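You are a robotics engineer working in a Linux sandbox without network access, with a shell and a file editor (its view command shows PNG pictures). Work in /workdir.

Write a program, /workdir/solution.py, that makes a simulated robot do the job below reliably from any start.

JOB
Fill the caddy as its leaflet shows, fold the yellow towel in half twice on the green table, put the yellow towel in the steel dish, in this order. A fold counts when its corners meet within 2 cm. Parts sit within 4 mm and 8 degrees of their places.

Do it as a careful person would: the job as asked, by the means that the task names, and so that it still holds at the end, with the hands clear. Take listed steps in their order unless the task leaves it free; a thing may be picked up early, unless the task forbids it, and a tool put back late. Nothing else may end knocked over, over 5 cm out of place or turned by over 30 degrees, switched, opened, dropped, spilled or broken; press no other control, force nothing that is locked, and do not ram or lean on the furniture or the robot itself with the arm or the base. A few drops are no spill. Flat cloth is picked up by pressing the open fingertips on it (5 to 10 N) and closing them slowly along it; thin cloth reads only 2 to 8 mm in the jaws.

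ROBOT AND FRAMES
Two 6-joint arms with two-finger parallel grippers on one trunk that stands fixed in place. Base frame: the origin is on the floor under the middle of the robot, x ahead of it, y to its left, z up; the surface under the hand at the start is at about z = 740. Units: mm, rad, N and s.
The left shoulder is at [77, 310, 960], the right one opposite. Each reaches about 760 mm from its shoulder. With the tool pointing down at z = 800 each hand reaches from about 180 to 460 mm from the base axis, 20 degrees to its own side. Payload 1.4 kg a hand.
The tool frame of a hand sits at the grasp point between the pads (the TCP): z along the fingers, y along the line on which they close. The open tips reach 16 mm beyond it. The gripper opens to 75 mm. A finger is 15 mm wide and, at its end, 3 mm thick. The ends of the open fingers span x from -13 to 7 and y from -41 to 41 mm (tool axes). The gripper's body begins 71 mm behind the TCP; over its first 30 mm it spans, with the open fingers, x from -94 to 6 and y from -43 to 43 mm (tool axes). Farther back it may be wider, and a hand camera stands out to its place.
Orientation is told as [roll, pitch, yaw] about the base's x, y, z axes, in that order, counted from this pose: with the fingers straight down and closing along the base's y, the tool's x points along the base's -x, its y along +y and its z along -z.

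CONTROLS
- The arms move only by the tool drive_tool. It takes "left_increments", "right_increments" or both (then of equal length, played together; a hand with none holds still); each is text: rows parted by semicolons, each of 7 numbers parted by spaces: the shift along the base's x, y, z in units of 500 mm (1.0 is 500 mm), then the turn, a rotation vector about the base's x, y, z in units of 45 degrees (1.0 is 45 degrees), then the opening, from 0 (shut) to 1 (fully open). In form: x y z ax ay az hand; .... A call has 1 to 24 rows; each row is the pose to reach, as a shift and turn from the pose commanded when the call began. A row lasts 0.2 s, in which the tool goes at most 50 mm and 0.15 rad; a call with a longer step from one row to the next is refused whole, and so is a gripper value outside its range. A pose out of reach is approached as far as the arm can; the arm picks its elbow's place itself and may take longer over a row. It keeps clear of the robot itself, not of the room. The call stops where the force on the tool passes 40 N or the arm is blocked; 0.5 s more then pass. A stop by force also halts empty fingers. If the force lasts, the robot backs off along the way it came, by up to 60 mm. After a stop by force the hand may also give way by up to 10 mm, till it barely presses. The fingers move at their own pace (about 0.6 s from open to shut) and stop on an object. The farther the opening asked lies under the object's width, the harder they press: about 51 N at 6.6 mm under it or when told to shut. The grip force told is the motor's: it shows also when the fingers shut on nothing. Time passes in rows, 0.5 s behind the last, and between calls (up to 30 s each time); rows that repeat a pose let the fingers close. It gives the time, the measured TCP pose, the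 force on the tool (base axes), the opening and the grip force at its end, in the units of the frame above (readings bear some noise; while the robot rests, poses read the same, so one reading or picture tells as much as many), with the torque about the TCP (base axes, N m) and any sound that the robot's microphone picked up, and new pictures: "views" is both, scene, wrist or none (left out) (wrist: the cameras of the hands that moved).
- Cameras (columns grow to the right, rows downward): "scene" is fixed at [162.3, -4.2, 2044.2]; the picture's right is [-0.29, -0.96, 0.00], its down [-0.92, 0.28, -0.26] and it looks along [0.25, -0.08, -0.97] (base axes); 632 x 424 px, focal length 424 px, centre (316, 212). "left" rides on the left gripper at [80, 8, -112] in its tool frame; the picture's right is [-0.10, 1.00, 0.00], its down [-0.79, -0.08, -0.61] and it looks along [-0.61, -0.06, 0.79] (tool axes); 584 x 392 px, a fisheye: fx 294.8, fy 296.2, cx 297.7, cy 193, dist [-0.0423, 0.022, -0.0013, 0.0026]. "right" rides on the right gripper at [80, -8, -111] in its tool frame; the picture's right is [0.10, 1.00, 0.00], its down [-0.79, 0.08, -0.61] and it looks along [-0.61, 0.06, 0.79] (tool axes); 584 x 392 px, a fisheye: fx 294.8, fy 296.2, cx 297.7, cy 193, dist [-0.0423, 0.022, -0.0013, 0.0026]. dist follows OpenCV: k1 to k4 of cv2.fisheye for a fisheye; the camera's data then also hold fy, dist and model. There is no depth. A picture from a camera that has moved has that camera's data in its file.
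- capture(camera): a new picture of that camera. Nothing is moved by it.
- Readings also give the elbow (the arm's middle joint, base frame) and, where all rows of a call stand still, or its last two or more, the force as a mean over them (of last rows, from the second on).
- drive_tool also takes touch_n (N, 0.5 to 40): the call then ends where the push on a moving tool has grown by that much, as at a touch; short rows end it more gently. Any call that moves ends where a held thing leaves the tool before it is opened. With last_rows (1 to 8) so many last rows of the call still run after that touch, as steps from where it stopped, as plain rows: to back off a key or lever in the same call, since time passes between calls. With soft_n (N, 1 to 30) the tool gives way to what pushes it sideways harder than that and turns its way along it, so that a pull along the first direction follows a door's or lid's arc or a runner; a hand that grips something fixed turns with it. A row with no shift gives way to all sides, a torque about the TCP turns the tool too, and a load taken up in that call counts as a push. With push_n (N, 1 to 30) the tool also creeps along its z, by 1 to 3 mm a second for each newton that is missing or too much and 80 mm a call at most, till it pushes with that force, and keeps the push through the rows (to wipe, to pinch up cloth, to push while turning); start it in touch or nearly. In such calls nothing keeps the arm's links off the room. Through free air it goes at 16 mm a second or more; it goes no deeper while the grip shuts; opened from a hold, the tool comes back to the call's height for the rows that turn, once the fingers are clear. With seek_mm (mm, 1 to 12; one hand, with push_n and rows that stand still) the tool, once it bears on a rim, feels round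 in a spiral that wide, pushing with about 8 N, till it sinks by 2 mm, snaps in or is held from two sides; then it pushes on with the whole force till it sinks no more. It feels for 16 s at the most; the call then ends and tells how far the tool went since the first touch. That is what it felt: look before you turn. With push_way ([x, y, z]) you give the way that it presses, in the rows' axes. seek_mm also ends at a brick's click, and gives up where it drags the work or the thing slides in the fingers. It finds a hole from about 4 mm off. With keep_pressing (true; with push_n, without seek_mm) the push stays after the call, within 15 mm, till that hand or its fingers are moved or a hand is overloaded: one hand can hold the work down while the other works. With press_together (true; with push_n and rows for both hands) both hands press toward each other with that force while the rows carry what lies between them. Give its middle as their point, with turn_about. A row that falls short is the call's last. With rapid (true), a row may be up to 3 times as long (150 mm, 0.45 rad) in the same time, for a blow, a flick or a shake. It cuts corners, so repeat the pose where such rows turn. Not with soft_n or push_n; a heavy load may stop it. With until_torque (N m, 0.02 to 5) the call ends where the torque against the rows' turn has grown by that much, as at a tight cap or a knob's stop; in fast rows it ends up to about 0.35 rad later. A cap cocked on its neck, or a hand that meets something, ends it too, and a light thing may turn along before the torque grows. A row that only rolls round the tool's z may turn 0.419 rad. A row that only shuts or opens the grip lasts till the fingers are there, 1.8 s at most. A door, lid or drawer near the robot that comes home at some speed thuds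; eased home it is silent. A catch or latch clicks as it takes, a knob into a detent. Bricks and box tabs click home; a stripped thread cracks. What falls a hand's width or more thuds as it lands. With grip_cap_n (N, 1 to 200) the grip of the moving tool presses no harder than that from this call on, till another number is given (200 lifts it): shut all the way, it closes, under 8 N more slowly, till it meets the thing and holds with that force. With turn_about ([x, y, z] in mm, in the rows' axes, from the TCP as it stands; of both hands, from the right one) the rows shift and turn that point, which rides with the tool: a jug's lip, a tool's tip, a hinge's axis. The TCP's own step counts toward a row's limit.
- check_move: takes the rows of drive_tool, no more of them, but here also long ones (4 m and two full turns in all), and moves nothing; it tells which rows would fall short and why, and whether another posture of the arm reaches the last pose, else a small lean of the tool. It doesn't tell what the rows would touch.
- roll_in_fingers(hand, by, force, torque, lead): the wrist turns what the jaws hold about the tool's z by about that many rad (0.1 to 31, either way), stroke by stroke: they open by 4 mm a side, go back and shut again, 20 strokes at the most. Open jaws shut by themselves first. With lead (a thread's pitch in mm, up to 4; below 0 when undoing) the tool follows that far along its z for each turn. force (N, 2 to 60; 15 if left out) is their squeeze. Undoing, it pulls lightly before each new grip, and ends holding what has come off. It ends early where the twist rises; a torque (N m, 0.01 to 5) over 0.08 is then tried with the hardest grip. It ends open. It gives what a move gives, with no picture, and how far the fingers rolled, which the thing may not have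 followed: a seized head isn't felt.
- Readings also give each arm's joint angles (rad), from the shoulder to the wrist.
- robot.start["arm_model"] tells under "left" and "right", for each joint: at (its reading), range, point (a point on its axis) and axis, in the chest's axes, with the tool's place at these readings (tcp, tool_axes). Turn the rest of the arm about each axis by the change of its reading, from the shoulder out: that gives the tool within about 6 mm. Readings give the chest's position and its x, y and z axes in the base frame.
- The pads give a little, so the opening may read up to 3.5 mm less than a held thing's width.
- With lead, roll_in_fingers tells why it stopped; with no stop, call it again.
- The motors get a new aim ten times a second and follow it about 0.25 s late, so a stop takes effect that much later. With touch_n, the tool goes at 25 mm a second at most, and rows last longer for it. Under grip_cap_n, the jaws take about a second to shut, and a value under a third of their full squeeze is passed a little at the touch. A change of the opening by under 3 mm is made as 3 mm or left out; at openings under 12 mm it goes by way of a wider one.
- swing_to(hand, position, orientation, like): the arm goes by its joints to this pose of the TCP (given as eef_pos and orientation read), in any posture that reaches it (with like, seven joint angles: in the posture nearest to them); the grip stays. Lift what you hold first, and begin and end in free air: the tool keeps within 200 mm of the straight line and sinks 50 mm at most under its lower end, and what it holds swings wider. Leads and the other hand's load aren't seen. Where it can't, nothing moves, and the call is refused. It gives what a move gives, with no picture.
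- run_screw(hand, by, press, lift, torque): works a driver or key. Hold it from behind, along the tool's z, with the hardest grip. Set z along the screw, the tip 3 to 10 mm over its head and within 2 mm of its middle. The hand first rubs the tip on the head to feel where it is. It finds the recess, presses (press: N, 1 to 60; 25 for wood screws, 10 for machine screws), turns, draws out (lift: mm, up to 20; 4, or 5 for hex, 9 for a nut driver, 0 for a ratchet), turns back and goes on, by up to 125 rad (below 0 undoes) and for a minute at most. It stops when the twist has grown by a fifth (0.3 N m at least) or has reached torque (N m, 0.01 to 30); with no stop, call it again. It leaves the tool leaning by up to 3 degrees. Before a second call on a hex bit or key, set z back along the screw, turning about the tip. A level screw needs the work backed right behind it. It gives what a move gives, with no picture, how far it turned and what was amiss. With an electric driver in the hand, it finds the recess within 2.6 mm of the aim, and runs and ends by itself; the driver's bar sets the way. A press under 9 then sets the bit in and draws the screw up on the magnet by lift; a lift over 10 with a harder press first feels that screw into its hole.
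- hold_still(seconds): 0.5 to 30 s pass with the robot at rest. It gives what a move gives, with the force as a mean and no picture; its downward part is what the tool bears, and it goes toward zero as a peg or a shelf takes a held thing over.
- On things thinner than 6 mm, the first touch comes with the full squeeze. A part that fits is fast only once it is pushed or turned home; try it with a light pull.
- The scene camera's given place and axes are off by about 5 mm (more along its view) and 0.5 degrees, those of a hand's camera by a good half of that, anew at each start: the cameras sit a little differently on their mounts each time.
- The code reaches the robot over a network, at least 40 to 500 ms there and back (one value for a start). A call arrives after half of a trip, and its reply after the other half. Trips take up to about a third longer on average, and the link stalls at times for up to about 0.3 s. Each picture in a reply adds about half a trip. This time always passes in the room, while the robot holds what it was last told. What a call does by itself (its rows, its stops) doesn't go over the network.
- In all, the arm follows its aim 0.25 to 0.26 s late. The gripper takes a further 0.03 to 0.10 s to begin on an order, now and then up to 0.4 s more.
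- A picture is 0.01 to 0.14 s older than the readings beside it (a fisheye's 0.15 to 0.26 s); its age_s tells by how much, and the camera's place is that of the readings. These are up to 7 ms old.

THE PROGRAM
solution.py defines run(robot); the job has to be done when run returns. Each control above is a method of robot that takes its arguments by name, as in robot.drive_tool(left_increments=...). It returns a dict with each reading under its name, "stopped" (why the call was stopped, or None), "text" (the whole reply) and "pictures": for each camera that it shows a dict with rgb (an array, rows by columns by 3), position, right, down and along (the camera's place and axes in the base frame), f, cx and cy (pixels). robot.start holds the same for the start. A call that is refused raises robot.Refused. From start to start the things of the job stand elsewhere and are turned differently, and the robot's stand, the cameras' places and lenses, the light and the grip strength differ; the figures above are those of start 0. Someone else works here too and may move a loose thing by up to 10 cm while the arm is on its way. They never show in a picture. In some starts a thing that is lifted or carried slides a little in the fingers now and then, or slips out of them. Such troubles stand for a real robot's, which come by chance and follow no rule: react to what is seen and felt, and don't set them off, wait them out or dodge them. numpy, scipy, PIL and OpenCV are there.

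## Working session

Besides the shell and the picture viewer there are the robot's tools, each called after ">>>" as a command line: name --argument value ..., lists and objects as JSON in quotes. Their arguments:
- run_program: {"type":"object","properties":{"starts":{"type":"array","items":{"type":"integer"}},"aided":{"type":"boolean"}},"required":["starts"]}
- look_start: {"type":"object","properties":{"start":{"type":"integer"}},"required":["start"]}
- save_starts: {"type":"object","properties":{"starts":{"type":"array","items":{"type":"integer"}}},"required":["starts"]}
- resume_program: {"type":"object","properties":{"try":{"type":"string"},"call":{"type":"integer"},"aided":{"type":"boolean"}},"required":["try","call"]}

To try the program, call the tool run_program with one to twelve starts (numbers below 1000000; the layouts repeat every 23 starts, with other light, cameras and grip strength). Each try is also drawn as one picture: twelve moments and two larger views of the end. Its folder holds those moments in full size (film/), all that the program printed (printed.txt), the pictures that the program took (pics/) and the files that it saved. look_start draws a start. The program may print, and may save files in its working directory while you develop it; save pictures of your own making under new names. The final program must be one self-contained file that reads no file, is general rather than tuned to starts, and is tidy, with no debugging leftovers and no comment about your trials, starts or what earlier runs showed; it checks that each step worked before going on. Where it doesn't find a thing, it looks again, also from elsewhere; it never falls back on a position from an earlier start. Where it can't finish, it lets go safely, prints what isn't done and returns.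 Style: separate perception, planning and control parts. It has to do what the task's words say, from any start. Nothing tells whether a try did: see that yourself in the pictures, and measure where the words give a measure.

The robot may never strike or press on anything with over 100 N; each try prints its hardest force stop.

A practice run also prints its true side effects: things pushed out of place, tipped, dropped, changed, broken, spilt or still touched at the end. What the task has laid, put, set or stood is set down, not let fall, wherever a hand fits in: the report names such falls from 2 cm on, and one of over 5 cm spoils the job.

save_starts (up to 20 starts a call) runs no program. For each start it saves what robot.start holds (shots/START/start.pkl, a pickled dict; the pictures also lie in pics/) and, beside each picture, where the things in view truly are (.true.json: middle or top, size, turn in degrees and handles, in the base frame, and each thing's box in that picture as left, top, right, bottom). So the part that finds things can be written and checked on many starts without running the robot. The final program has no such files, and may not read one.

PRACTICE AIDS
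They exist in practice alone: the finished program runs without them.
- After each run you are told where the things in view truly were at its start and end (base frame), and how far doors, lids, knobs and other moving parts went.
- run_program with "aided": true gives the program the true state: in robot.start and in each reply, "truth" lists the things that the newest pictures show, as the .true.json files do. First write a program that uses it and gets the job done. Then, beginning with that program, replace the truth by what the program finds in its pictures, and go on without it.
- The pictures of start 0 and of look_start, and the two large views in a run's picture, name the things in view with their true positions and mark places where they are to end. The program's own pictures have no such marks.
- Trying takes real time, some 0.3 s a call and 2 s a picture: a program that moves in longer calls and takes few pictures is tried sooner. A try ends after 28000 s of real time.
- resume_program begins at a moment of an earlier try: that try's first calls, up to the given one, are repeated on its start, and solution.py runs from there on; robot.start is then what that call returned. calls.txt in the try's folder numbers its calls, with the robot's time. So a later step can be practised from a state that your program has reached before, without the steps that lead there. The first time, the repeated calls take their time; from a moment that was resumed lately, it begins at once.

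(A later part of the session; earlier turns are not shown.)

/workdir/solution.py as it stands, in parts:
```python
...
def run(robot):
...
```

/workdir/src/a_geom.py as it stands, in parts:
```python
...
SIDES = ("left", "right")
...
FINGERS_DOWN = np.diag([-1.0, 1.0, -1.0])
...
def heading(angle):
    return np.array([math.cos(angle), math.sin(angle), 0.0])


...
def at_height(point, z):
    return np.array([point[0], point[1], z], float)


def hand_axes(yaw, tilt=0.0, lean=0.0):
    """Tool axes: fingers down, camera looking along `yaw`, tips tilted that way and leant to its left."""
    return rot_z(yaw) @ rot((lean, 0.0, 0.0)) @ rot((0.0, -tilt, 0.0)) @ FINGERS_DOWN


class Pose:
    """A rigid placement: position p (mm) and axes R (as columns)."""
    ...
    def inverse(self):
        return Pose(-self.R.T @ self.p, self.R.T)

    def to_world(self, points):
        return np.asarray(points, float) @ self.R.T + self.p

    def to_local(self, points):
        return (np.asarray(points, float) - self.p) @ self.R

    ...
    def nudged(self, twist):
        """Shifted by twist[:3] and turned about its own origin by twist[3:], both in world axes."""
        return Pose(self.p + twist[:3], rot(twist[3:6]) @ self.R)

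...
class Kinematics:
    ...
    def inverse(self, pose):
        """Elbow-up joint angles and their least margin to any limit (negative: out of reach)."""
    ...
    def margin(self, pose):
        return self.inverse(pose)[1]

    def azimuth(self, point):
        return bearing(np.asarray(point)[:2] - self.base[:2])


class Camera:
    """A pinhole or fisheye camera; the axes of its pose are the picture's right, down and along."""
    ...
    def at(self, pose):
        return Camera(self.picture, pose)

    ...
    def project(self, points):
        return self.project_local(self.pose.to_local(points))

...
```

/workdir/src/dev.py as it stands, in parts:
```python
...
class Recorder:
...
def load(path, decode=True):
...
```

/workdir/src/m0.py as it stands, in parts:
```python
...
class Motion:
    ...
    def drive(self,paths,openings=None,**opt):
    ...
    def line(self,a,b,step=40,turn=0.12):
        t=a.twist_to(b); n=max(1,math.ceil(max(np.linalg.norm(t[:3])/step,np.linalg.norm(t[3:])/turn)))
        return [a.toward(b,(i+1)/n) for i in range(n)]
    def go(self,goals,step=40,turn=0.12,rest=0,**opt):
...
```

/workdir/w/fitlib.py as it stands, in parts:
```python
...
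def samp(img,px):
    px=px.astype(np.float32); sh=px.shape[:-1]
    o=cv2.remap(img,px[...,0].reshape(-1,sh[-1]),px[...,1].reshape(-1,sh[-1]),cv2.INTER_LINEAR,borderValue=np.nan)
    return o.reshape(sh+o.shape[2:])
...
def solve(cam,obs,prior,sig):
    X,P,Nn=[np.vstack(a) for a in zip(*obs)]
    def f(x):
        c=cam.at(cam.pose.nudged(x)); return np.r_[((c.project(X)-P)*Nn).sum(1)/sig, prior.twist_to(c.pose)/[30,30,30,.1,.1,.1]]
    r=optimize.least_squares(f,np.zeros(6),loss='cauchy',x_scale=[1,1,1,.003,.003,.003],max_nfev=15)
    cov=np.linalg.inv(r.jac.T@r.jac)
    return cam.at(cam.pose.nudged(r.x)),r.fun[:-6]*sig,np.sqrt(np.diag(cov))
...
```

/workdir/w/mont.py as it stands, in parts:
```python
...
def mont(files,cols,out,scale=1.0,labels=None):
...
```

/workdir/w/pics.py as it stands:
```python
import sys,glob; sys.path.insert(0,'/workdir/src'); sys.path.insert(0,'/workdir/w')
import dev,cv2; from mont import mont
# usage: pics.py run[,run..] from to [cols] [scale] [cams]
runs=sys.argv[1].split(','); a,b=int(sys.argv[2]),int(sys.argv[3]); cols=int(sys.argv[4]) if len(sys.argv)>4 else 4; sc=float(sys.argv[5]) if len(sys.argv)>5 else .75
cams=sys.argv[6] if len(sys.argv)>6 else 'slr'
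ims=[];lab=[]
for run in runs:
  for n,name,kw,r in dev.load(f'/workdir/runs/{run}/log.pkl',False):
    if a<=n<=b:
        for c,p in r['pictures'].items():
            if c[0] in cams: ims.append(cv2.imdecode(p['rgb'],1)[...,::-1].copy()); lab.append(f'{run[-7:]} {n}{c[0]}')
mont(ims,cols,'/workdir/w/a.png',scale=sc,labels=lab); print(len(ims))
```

```bash
cd /workdir
cat > w/t8.py <<'E'
from fitlib import *
import json
sw=[]; acc={s:[] for s in SIDES}
for s in range(40):
    st=pickle.load(open(f'shots/{s}/start.pkl','rb'))
    T={t['name']:t for c in['scene','left','right'] for t in json.load(open(f'shots/{s}/pics/000_{c}.true.json'))['things']}
    d=np.array(T['steel dish'].get('top',T['steel dish'].get('centre'))); tab=np.array([d[0]+165,d[1]+385,740])
    u,v=np.meshgrid(np.arange(-330,100,8.),np.arange(-560,560,8.)); P=tab+np.stack([u,v,0*u],-1)
    row=[]
    for c in ['scene','left','right']:
        p=st['pictures'][c]; f=p['rgb'].astype(np.float32); o=samp(f,Camera(p).project(P)).reshape(-1,3); o=o[np.isfinite(o).all(1)]
        o=o[(o[:,1]>o[:,0]+12)&(o[:,1]>o[:,2]*.85)]; m=np.median(o,0) if len(o)>50 else np.zeros(3); row.append(m)
        if c!='scene': acc[c].append(f)
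    sw.append(row)
sw=np.array(sw)
for k in range(3):
    a=sw[:,k]; a=a[a[:,1]>0]; print('G',np.percentile(a[:,1],[0,10,50,90,100]),'r/g',np.percentile(a[:,0]/a[:,1],[0,10,50,90,100]),'b/g',np.percentile(a[:,2]/a[:,1],[0,10,50,90,100]))
ims=[pickle.load(open(f'shots/{s}/start.pkl','rb'))['pictures']['right']['rgb'][...,::-1] for s in [1,13,16,18,21,26,29,33,37]]
mont(ims,3,'w/b.png',scale=.8)
im=pickle.load(open(f'shots/9/start.pkl','rb'))['pictures']['right']['rgb'][140:,90:500,::-1]
im2=cv2.imread('runs/003_start0/pics/008_left.png')[140:,90:500]
g=lambda i:cv2.resize((255*(i/255.)**.55).astype(np.uint8),None,fx=3,fy=3,interpolation=cv2.INTER_CUBIC)
mont([g(im),g(im2)],1,'w/a.png')
E
python3 w/t8.py
```

```text
G [111.39 117.22 134.78 147.58 160.82] r/g [0.75 0.76 0.8  0.86 0.88] b/g [0.78 0.82 0.86 0.92 0.93]
G [ 97.18 105.05 123.57 144.75 168.86] r/g [0.74 0.77 0.79 0.83 0.85] b/g [0.78 0.82 0.85 0.91 0.95]
G [ 95.75 102.13 129.92 155.29 163.51] r/g [0.74 0.77 0.79 0.81 0.85] b/g [0.79 0.82 0.87 0.92 0.99]
```

View /workdir/w/b.png

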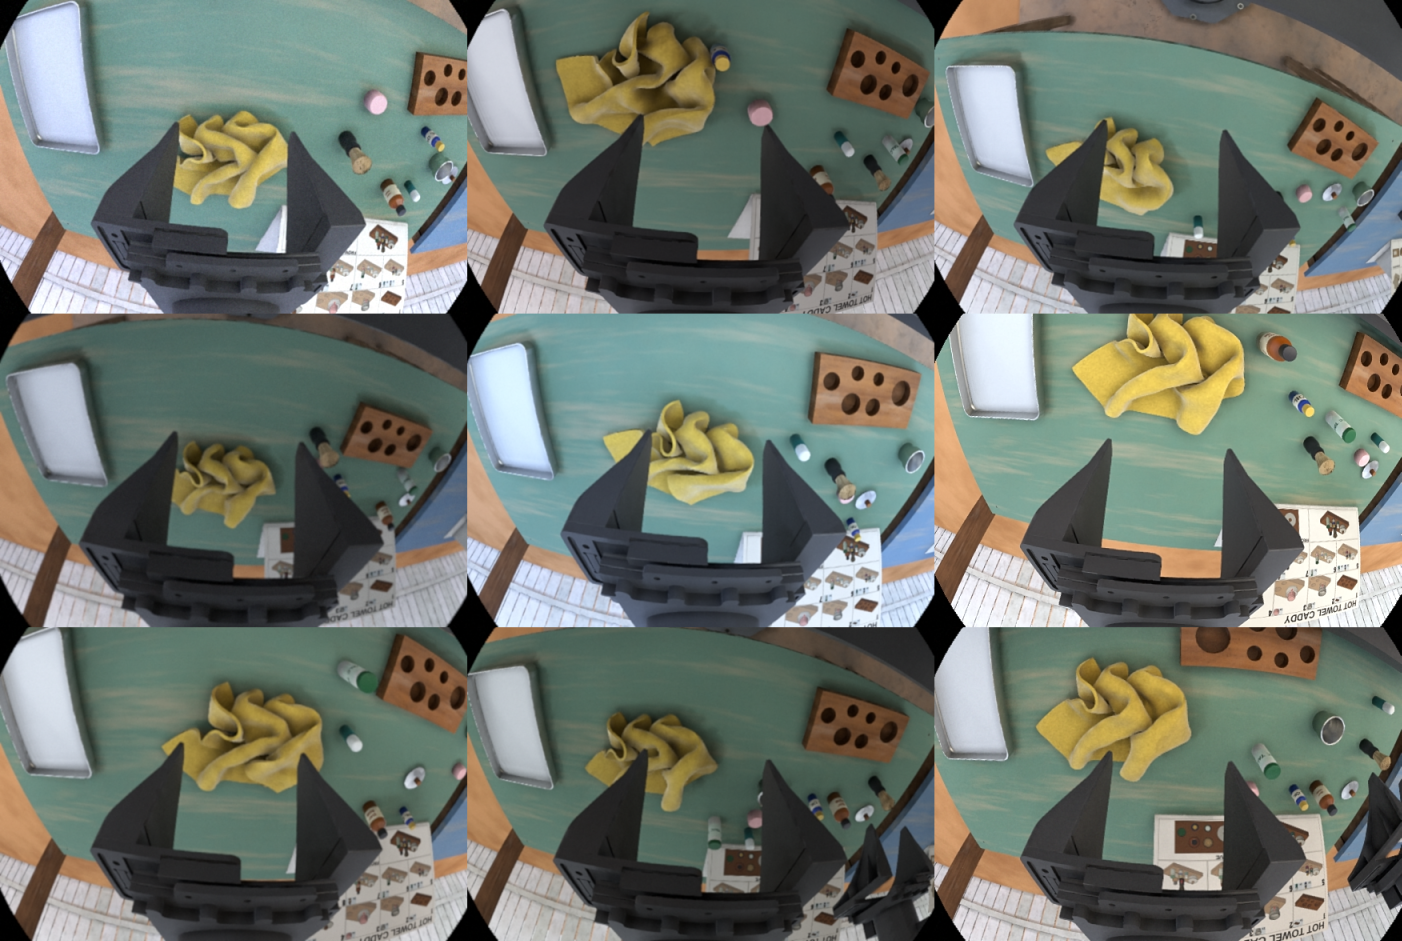

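View /workdir/w/a.png

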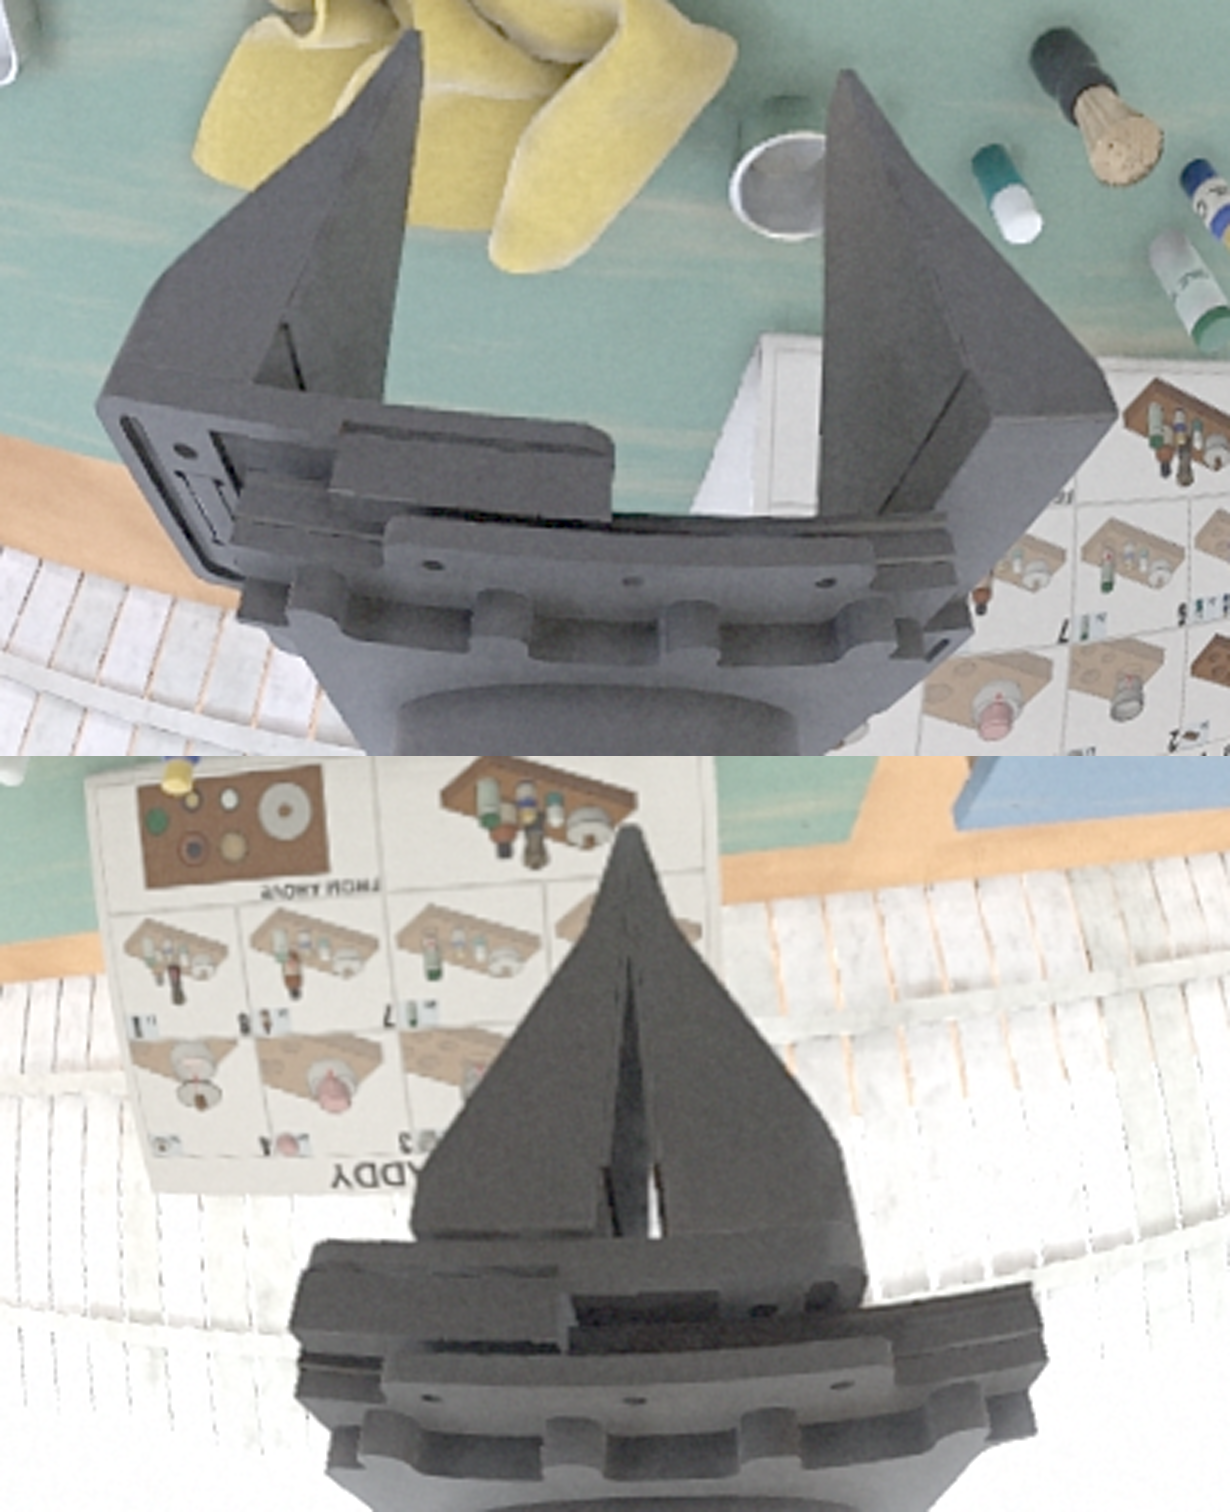

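```bash
cd /workdir; cat > solution.py <<'E'
import sys; sys.path.insert(0,'/workdir/src')
from m0 import *
import dev, time
def run(robot):
    robot=dev.Recorder(robot); M=Motion(robot)
    T=robot.truth; cad=np.array(T['wooden caddy']['centre'])
    L,R=M.arms['left'],M.arms['right']
    dish=np.array(T['steel dish'].get('top',T['steel dish'].get('centre')))
    M.go({'left':Pose([cad[0]+40,cad[1]+60,930],hand_axes(-0.2,0.0)),'right':Pose([dish[0]+170,dish[1]+150,860],hand_axes(0,0.1))},rest=2,views='wrist')
    for op in (0.75,0.5,0.25,0.0,1.0):
        M.drive({'right':[R.aim]*3},openings={'right':op},views='wrist')
    M.go({'left':Pose([cad[0]+60,cad[1]+130,900],hand_axes(-0.9,0.1))},rest=2,views='wrist')
    M.go({'left':Pose([cad[0]+70,cad[1]+10,900],hand_axes(0.5,0.1))},rest=2,views='wrist')
    mount=np.array([80,8,-111.])
    for name in ['lather bowl','bowl lid','soap cake','wax stick','talc shaker','lather brush','beard oil','aftershave flask']:
        c=np.array(T[name]['centre']); az=L.kin.azimuth(c)
        for dist,zc,tilt in [(125,880,0.55),(150,860,0.85)]:
            for yaw in (az,az-0.4,az+0.4,az-0.8,az+0.8,az-1.2):
                Rr=hand_axes(yaw,tilt); cam=at_height(c-heading(yaw)*dist,zc+(25 if tilt<.6 else 0)); P=Pose(cam-Rr@mount,Rr)
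                if cam[0]>175 and L.kin.margin(P)>0.05:
                    M.go({'left':P},rest=2,views='wrist'); print(name,robot.n,end='; '); break
    M.go({'left':Pose([400,90,960],hand_axes(0,0.0)),'right':Pose([400,-200,1000],hand_axes(math.pi/2,0.0,0.9)@np.eye(3))} if 0 else {'left':Pose([400,60,940],hand_axes(0,0.0))})
    for P in [Pose([330,-110,1000],hand_axes(1.2,1.0)),Pose([370,-90,1020],hand_axes(1.4,0.8))]:
        print(R.kin.margin(P))
    M.go({'right':Pose([370,-90,1050],hand_axes(1.3,1.0))},rest=2,views='wrist')
    for yaw,op in ((0,1),(-1.57,1),(-1.57,0),(1.0,1)):
        M.go({'left':Pose([420,90,930],hand_axes(yaw,0.0)),'right':R.aim},openings={'left':op},rest=3,views='wrist')
E
```

```text
(no output)
```

>>> run_program --starts '[7]' --aided true

```text
start 7: the program ran to its end; ended at 65 s after 31 calls; force stops 0; side effects: none; picture: runs/006_start7/film.png
truly, at the start (base frame, mm): wooden caddy middle [307.0, 35.0, 752.0], turned -90.0 degrees; lather bowl middle [335.0, 274.0, 761.0], turned 43.0 degrees; lather brush middle [429.0, 163.0, 785.0], turned -137.0 degrees; wax stick middle [469.0, 109.0, 768.0], turned -162.0 degrees; aftershave flask middle [575.0, 225.0, 785.0], turned 177.0 degrees; talc shaker middle [398.0, -55.0, 777.0], turned -92.0 degrees; beard oil middle [588.0, 72.0, 772.0], turned -117.0 degrees; soap cake middle [506.0, 36.0, 753.0], turned 30.0 degrees; bowl lid middle [454.0, 244.0, 753.0], turned -97.0 degrees; yellow towel middle [458.0, -186.0, 758.0], its own corners [[428.0, -106.0, 752.0], [362.0, -247.0, 749.0], [490.0, -356.0, 743.0], [533.0, -158.0, 743.0]], 37% lying open; green table top [560.0, -200.0, 740.0], turned -90.0 degrees; steel dish top [395.0,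 -585.0, 744.0], turned -90.0 degrees; steel dish middle [395.0, -585.0, 755.0], turned -90.0 degrees; label feeder middle [441.0, 780.0, 777.0], turned -90.0 degrees
truly, at the end (base frame, mm): wooden caddy middle [307.0, 35.0, 752.0], turned -90.0 degrees; lather bowl middle [335.0, 274.0, 761.0], turned 43.0 degrees; lather brush middle [429.0, 163.0, 785.0], turned -137.0 degrees; wax stick middle [469.0, 109.0, 768.0], turned -162.0 degrees; aftershave flask middle [575.0, 225.0, 785.0], turned 177.0 degrees; talc shaker middle [398.0, -55.0, 777.0], turned -92.0 degrees; beard oil middle [588.0, 72.0, 772.0], turned -117.0 degrees; soap cake middle [506.0, 36.0, 753.0], turned 30.0 degrees; bowl lid middle [454.0, 244.0, 753.0], turned -97.0 degrees; yellow towel middle [458.0, -186.0, 758.0], its own corners [[428.0, -106.0, 752.0], [362.0, -247.0, 749.0], [490.0, -356.0, 743.0], [533.0, -158.0, 743.0]], 37% lying open; green table top [560.0, -200.0, 740.0], turned -90.0 degrees; steel dish top [395.0, -585.0, 744.0], turned -90.0 degrees; caddy leaflet middle [788.0, 148.0, 873.0], turned -92.0 degrees
STOP None ['right hand out of reach, approached as far as the arm can: row 8 (row 8: joint 4 at its end (1 is at the shoulder); short by 36.0 mm and 0.017 rad)']
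lather bowl 9; lather bowl 10; bowl lid 11; bowl lid 12; soap cake 13; soap cake 14; wax stick 15; wax stick 16; talc shaker 17; talc shaker 18; lather brush 19; lather brush 20; beard oil 21; beard oil 22; aftershave flask 23; aftershave flask 24; 0.8029214680383436
0.67493902958427
```

```bash
cd /workdir; python3 w/pics.py 006_start7 9 99 5 0.66 lr
```

```text
25
```

View /workdir/w/a.png

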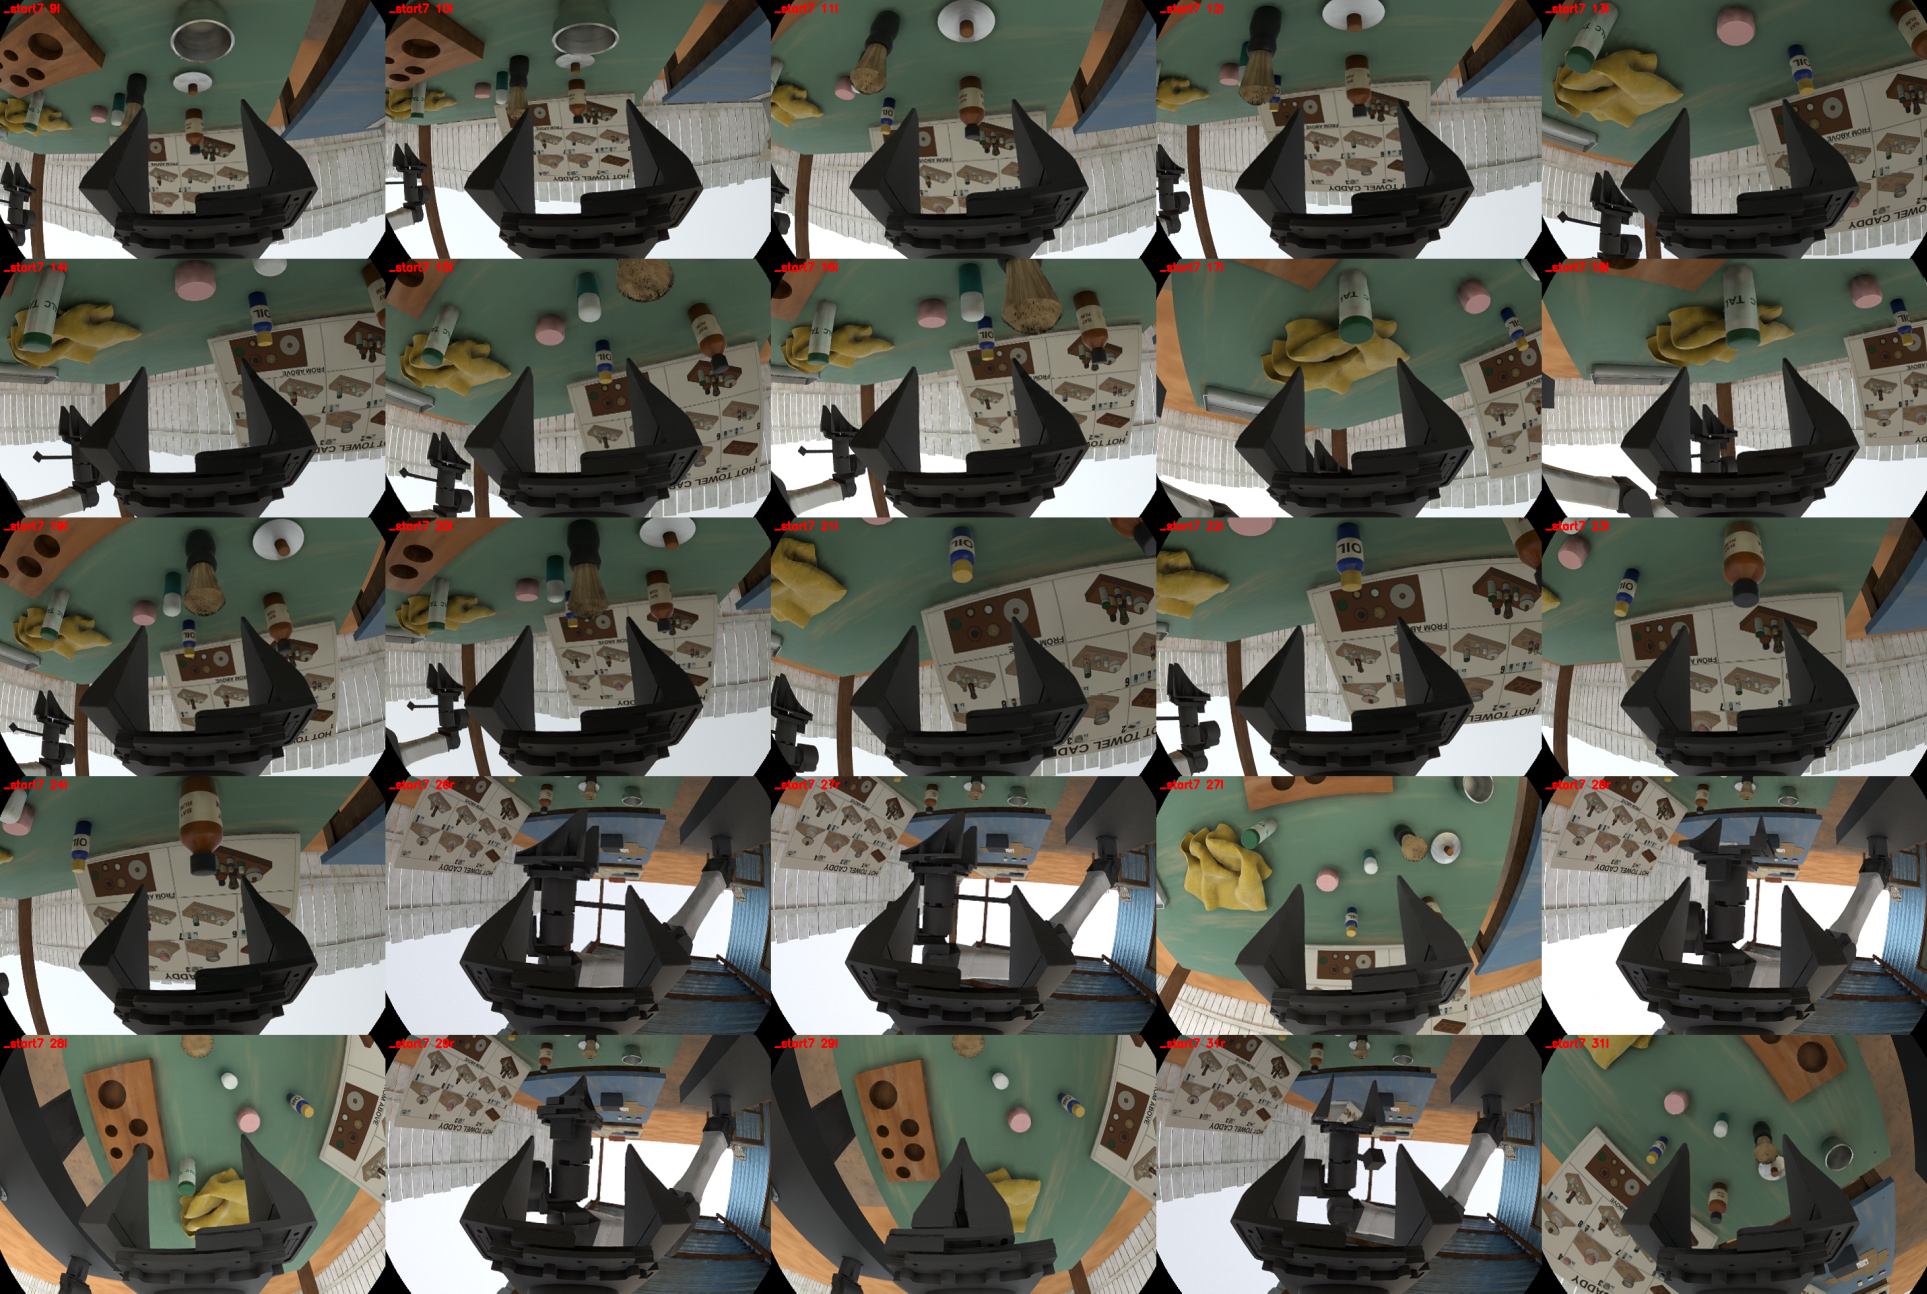

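```bash
cd /workdir
cat > w/t9.py <<'E'
from fitlib import *
L=dev.load('runs/006_start7/log.pkl')
def tool(r,s): return Pose(r[s+'_eef_pos'],Rotation.from_euler('xyz',r[s+'_orientation']).as_matrix()@FINGERS_DOWN)
ims=[]
for n,plane in [(27,'xz'),(28,'yz'),(29,'yz'),(31,'yz2')]:
    r=L[n][3]; T=tool(r,'left'); cam=Camera(r['pictures']['right']); print(n,T.to_local(cam.pose.p))
    u,v=np.meshgrid(np.arange(-150,150,.5),np.arange(-260,60,.5))
    P=np.stack([u,0*u,v],-1) if plane=='xz' else np.stack([0*u-(40 if plane=='yz' else 0),u,v],-1)
    px=cam.project(T.to_world(P)).astype(np.float32); o=cv2.remap(r['pictures']['right']['rgb'],px[...,0],px[...,1],cv2.INTER_CUBIC)
    o=(255*(o[...,::-1]/255.)**.55).astype(np.uint8).copy()
    for a in range(-150,150,50): cv2.line(o,((a+150)*2,0),((a+150)*2,640),(0,0,255) if a==0 else (0,255,255),1)
    for a in range(-250,60,50): cv2.line(o,(0,(a+260)*2),(600,(a+260)*2),(0,0,255) if a==0 else (0,255,255),1)
    ims.append(o)
mont(ims[:3],3,'w/a.png')
ims=[]
for n in (1,3,5):
    im=L[n][3]['pictures']['right']['rgb'][140:330,110:480,::-1]; print(L[n][3]['right_grip_width'])
    o=cv2.resize((255*(im/255.)**.55).astype(np.uint8),None,fx=2.5,fy=2.5,interpolation=cv2.INTER_CUBIC)
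    ims.append(o)
mont(ims,2,'w/b.png')
E
python3 w/t9.py
```

```text
27 [  86.4  -314.85 -110.33]
28 [-312.36  -83.6  -129.36]
29 [-313.2   -81.77 -129.26]
31 [ 312.73 -104.29 -106.29]
75.0
38.1
0.0
```

View /workdir/w/a.png

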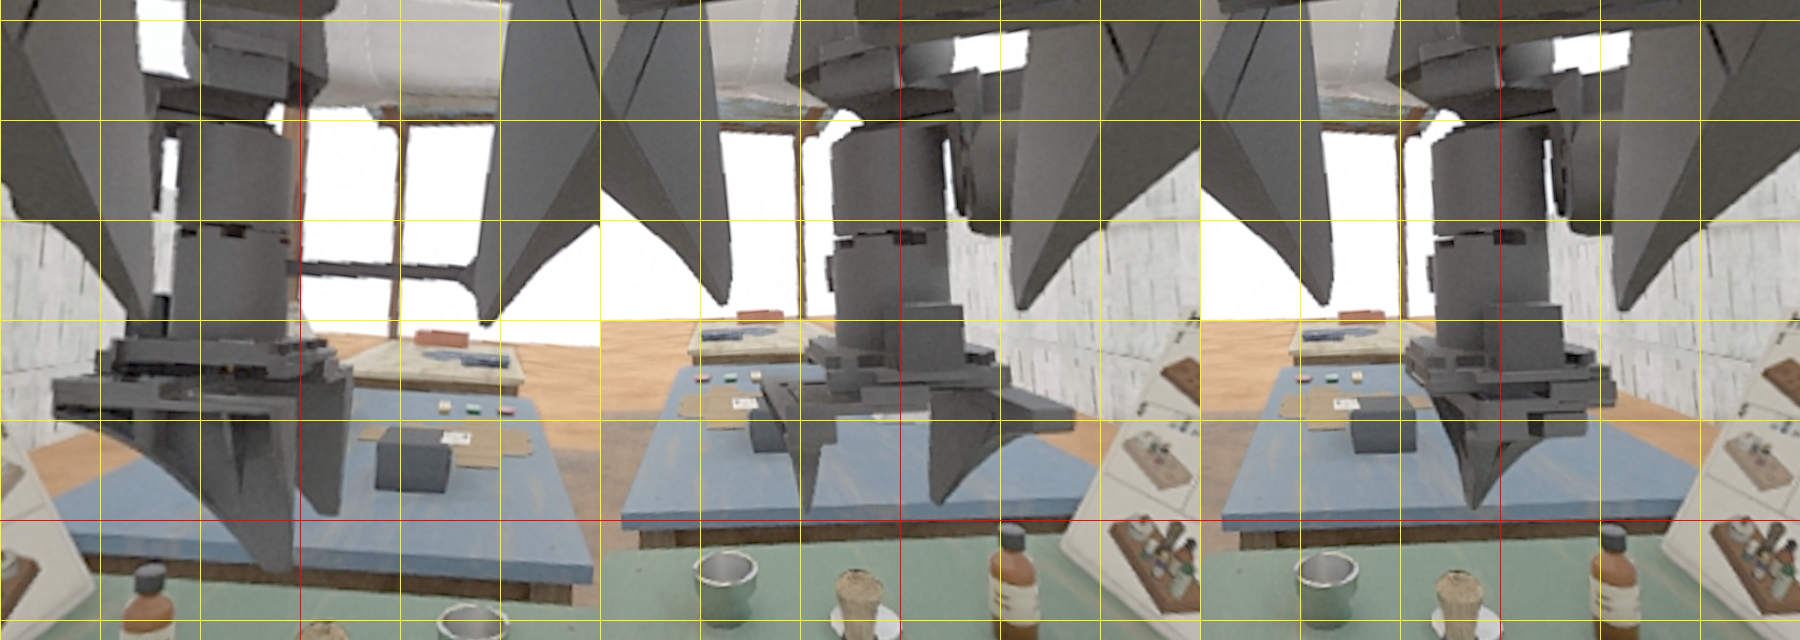

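```bash
cd /workdir; cat > w/t10.py <<'E'
from fitlib import *
def tool(r,s): return Pose(r[s+'_eef_pos'],Rotation.from_euler('xyz',r[s+'_orientation']).as_matrix()@FINGERS_DOWN)
# finger outline: outer edge in plane x=7 (t,z), inner edge in plane t=0 (x,z)
ZO=np.array([14.,8,0,-8,-16,-24,-32,-40,-48]); TO=np.array([3,4.5,7,9.5,13,17.5,21.5,25,27.])
ZI=np.array([10.,0,-10,-20,-30]); XI=np.array([-10,-17,-25,-35,-47.])
def model(th,w):
    to,xi,ztip,xo=th[:9],th[9:14],th[14],th[15]; X=[];T=[];N=[]
    for sg in (1,-1):
        z=np.arange(13,-47,-1.5); t=np.interp(-z,-ZO,to); dt=np.interp(-z+.5,-ZO,to)-np.interp(-z-.5,-ZO,to)
        X.append(np.stack([7+0*z+xo*(16-z)/60,sg*(w/2+t),z],1));T.append(np.stack([0*z,sg*dt,-1+0*z],1));N.append(np.tile([0,sg,0],(len(z),1)))
        if w>30:
            z=np.arange(9,-29,-1.5); x=np.interp(-z,-ZI,xi)
            X.append(np.stack([x,sg*w/2+0*z,z],1));T.append(np.tile([-.9,0,-1],(len(z),1)));N.append(np.tile([0,-sg,0],(len(z),1)))
        X.append(np.array([[7,sg*(w/2+t),ztip] for t in (1.2,1.5,1.8)]));T.append(np.tile([0,1,0],(3,1)));N.append(np.tile([0,0,1],(3,1)))
    return np.vstack(X),np.vstack(T),np.vstack(N)
def edges2(cam,img,X,T,N,reach,minstep):
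    p=cam.project(X); t=cam.project(X+T*.5)-p; t/=np.linalg.norm(t,axis=1)[:,None]+1e-9
    n=np.stack([t[:,1],-t[:,0]],1); n*=np.sign(((cam.project(X+N*.5)-p)*n).sum(1))[:,None]
    s=np.arange(-reach-1.5,reach+1.51,.5)
    pr=sum(samp(img,p[:,None]+n[:,None]*s[:,None]+t[:,None]*k) for k in(-1,0,1))/3
    g=(pr[:,4:]-pr[:,:-4])*np.exp(-np.maximum(pr[:,:-4]-70,0)/30); g2=pr[:,4:]-pr[:,:-4]; s=s[2:-2]; g=np.nan_to_num(g)
    k=np.clip(g.argmax(1),2,len(s)-3); i=np.arange(len(k)); k=k+np.stack([g2[i,k-1],g2[i,k],g2[i,k+1]]).argmax(0)-1; a,b,c=g2[i,k-1],g2[i,k],g2[i,k+1]
    ok=(b>minstep)&(b>=a)&(b>=c); d=s[k]+.25*(a-c)/np.minimum(a-2*b+c,-1e-6)
    return p+n*np.nan_to_num(d)[:,None],n,ok
shots=[]
for s in range(40):
    st=pickle.load(open(f'shots/{s}/start.pkl','rb'))
    for c in SIDES:
        p=st['pictures'][c]; cam=Camera(p); shots.append(((s,c),cam.at(tool(st,c).inverse()@cam.pose),p['rgb'][...,1].astype(np.float32),st[c+'_grip_width']))
L=dev.load('runs/006_start7/log.pkl')
for n,c in [(2,'right'),(3,'right'),(4,'right'),(5,'right'),(29,'left')]:
    r=L[n][3];p=r['pictures'][c];cam=Camera(p); shots.append(((7,c),[x for x in shots if x[0]==(7,c)][0][1],p['rgb'][...,1].astype(np.float32),r[c+'_grip_width']))
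th=np.r_[TO,XI,16,0]; mount={k:np.zeros(6) for k,*_ in shots}; pri=np.array([3,3,3,.005,.005,.005])
for it,reach in enumerate([14,10,6,4,3,2,2,2]):
    H=np.zeros((16,16));g=np.zeros(16); R=[]
    for key in mount:
        obs=[]
        for k,cam,img,w in shots:
            if k!=key: continue
            X,T,N=model(th,w); P,n,ok=edges2(cam.at(cam.pose.nudged(mount[k])),img,X,T,N,reach,15); obs.append((cam,w,P[ok],n[ok],ok))
        f=lambda th,m:np.concatenate([((cam.at(cam.pose.nudged(m)).project(model(th,w)[0][ok])-P)*n).sum(1) for cam,w,P,n,ok in obs])
        m=mount[key]; sig=max(.3,reach/6)
        for j in range(3):
            r0=f(th,m); wt=1/np.sqrt(1+(r0/sig)**2)/sig/2; B=np.stack([(f(th,m+np.eye(6)[i]*pri[i]*.01)-r0)/(pri[i]*.01) for i in range(6)],1)*wt[:,None]
            B=np.vstack([B,np.diag(1/pri)]); rr=np.r_[r0*wt,m/pri]
            if j<2: m=m-np.linalg.lstsq(B,rr,rcond=None)[0]
        mount[key]=m; R.append(np.median(abs(r0)))
        A=np.vstack([np.stack([(f(th+np.eye(16)[i]*.01,m)-r0)/.01 for i in range(16)],1)*wt[:,None],np.zeros((6,16))]); A=A-B@np.linalg.lstsq(B,A,rcond=None)[0]; H+=A.T@A; g+=A.T@rr
    th=th-np.linalg.solve(H+np.eye(16)*.05,g); Mm=np.array(list(mount.values()))*[1,1,1,57,57,57]
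    print(it,th,'res %.2f max %.2f'%(np.mean(R),max(R)))
print(Mm.mean(0),Mm.std(0)); print([(k,mount[k][:3]) for k in mount if k[0] in(0,3,7)])
ims=[]
for k,cam,img,w in [shots[0],shots[37],shots[-3],shots[-2]]:
    o=cv2.cvtColor(cv2.resize(img[140:330,110:480].astype(np.uint8),None,fx=2.5,fy=2.5,interpolation=cv2.INTER_CUBIC),cv2.COLOR_GRAY2BGR)
    for q in cam.at(cam.pose.nudged(mount[k])).project(model(th,w)[0]): cv2.circle(o,tuple(np.round((q-[110,140]+.5)*2.5-.5).astype(int)),1,(0,0,255),-1)
    ims.append(o)
mont(ims,2,'w/a.png',scale=.8)
E
python3 w/t10.py
```

```text
0 [  1.98   3.13   4.69   6.15   8.91  12.42  16.29  20.26  23.66 -11.4  -19.6  -25.99 -32.19 -40.17  12.75  -0.95] res 1.74 max 3.73
1 [  1.99   2.99   4.52   5.68   8.21  11.41  14.61  18.07  21.45 -11.72 -19.09 -25.31 -31.72 -38.16  13.57   0.17] res 0.35 max 1.42
2 [  2.02   3.01   4.44   5.62   7.88  11.25  14.44  17.69  20.95 -11.71 -19.69 -25.82 -32.26 -38.41  14.14   0.62] res 0.17 max 0.41
3 [  1.91   2.93   4.29   5.47   7.53  10.89  14.05  17.27  20.47 -11.49 -19.54 -25.71 -32.15 -38.33  14.03   0.9 ] res 0.12 max 0.37
4 [  1.89   2.88   4.22   5.38   7.36  10.66  13.8   16.98  20.15 -11.35 -19.46 -25.58 -32.02 -38.19  13.93   1.12] res 0.11 max 0.36
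5 [  1.89   2.87   4.18   5.32   7.22  10.47  13.58  16.72  19.85 -11.18 -19.3  -25.46 -31.86 -38.    13.86   1.35] res 0.10 max 0.35
6 [  1.86   2.84   4.13   5.27   7.1   10.33  13.42  16.54  19.66 -10.98 -19.14 -25.32 -31.69 -37.82  13.7    1.46] res 0.10 max 0.37
7 [  1.82   2.81   4.09   5.23   6.99  10.21  13.3   16.41  19.52 -10.79 -19.   -25.19 -31.56 -37.68  13.53   1.53] res 0.09 max 0.36
[-0.02 -0.01 -0.3  -0.06 -0.   -0.02] [2.65 1.77 2.94 0.19 0.16 0.12]
[((0, 'left'), array([ 4.26, -1.96,  0.16])), ((0, 'right'), array([ 1.84, -2.13, -3.82])), ((3, 'left'), array([-2.61,  0.12,  3.88])), ((3, 'right'), array([-4.36,  1.78,  4.19])), ((7, 'left'), array([-1.26,  2.38,  0.16])), ((7, 'right'), array([ 0.96,  2.23, -3.23]))]
```

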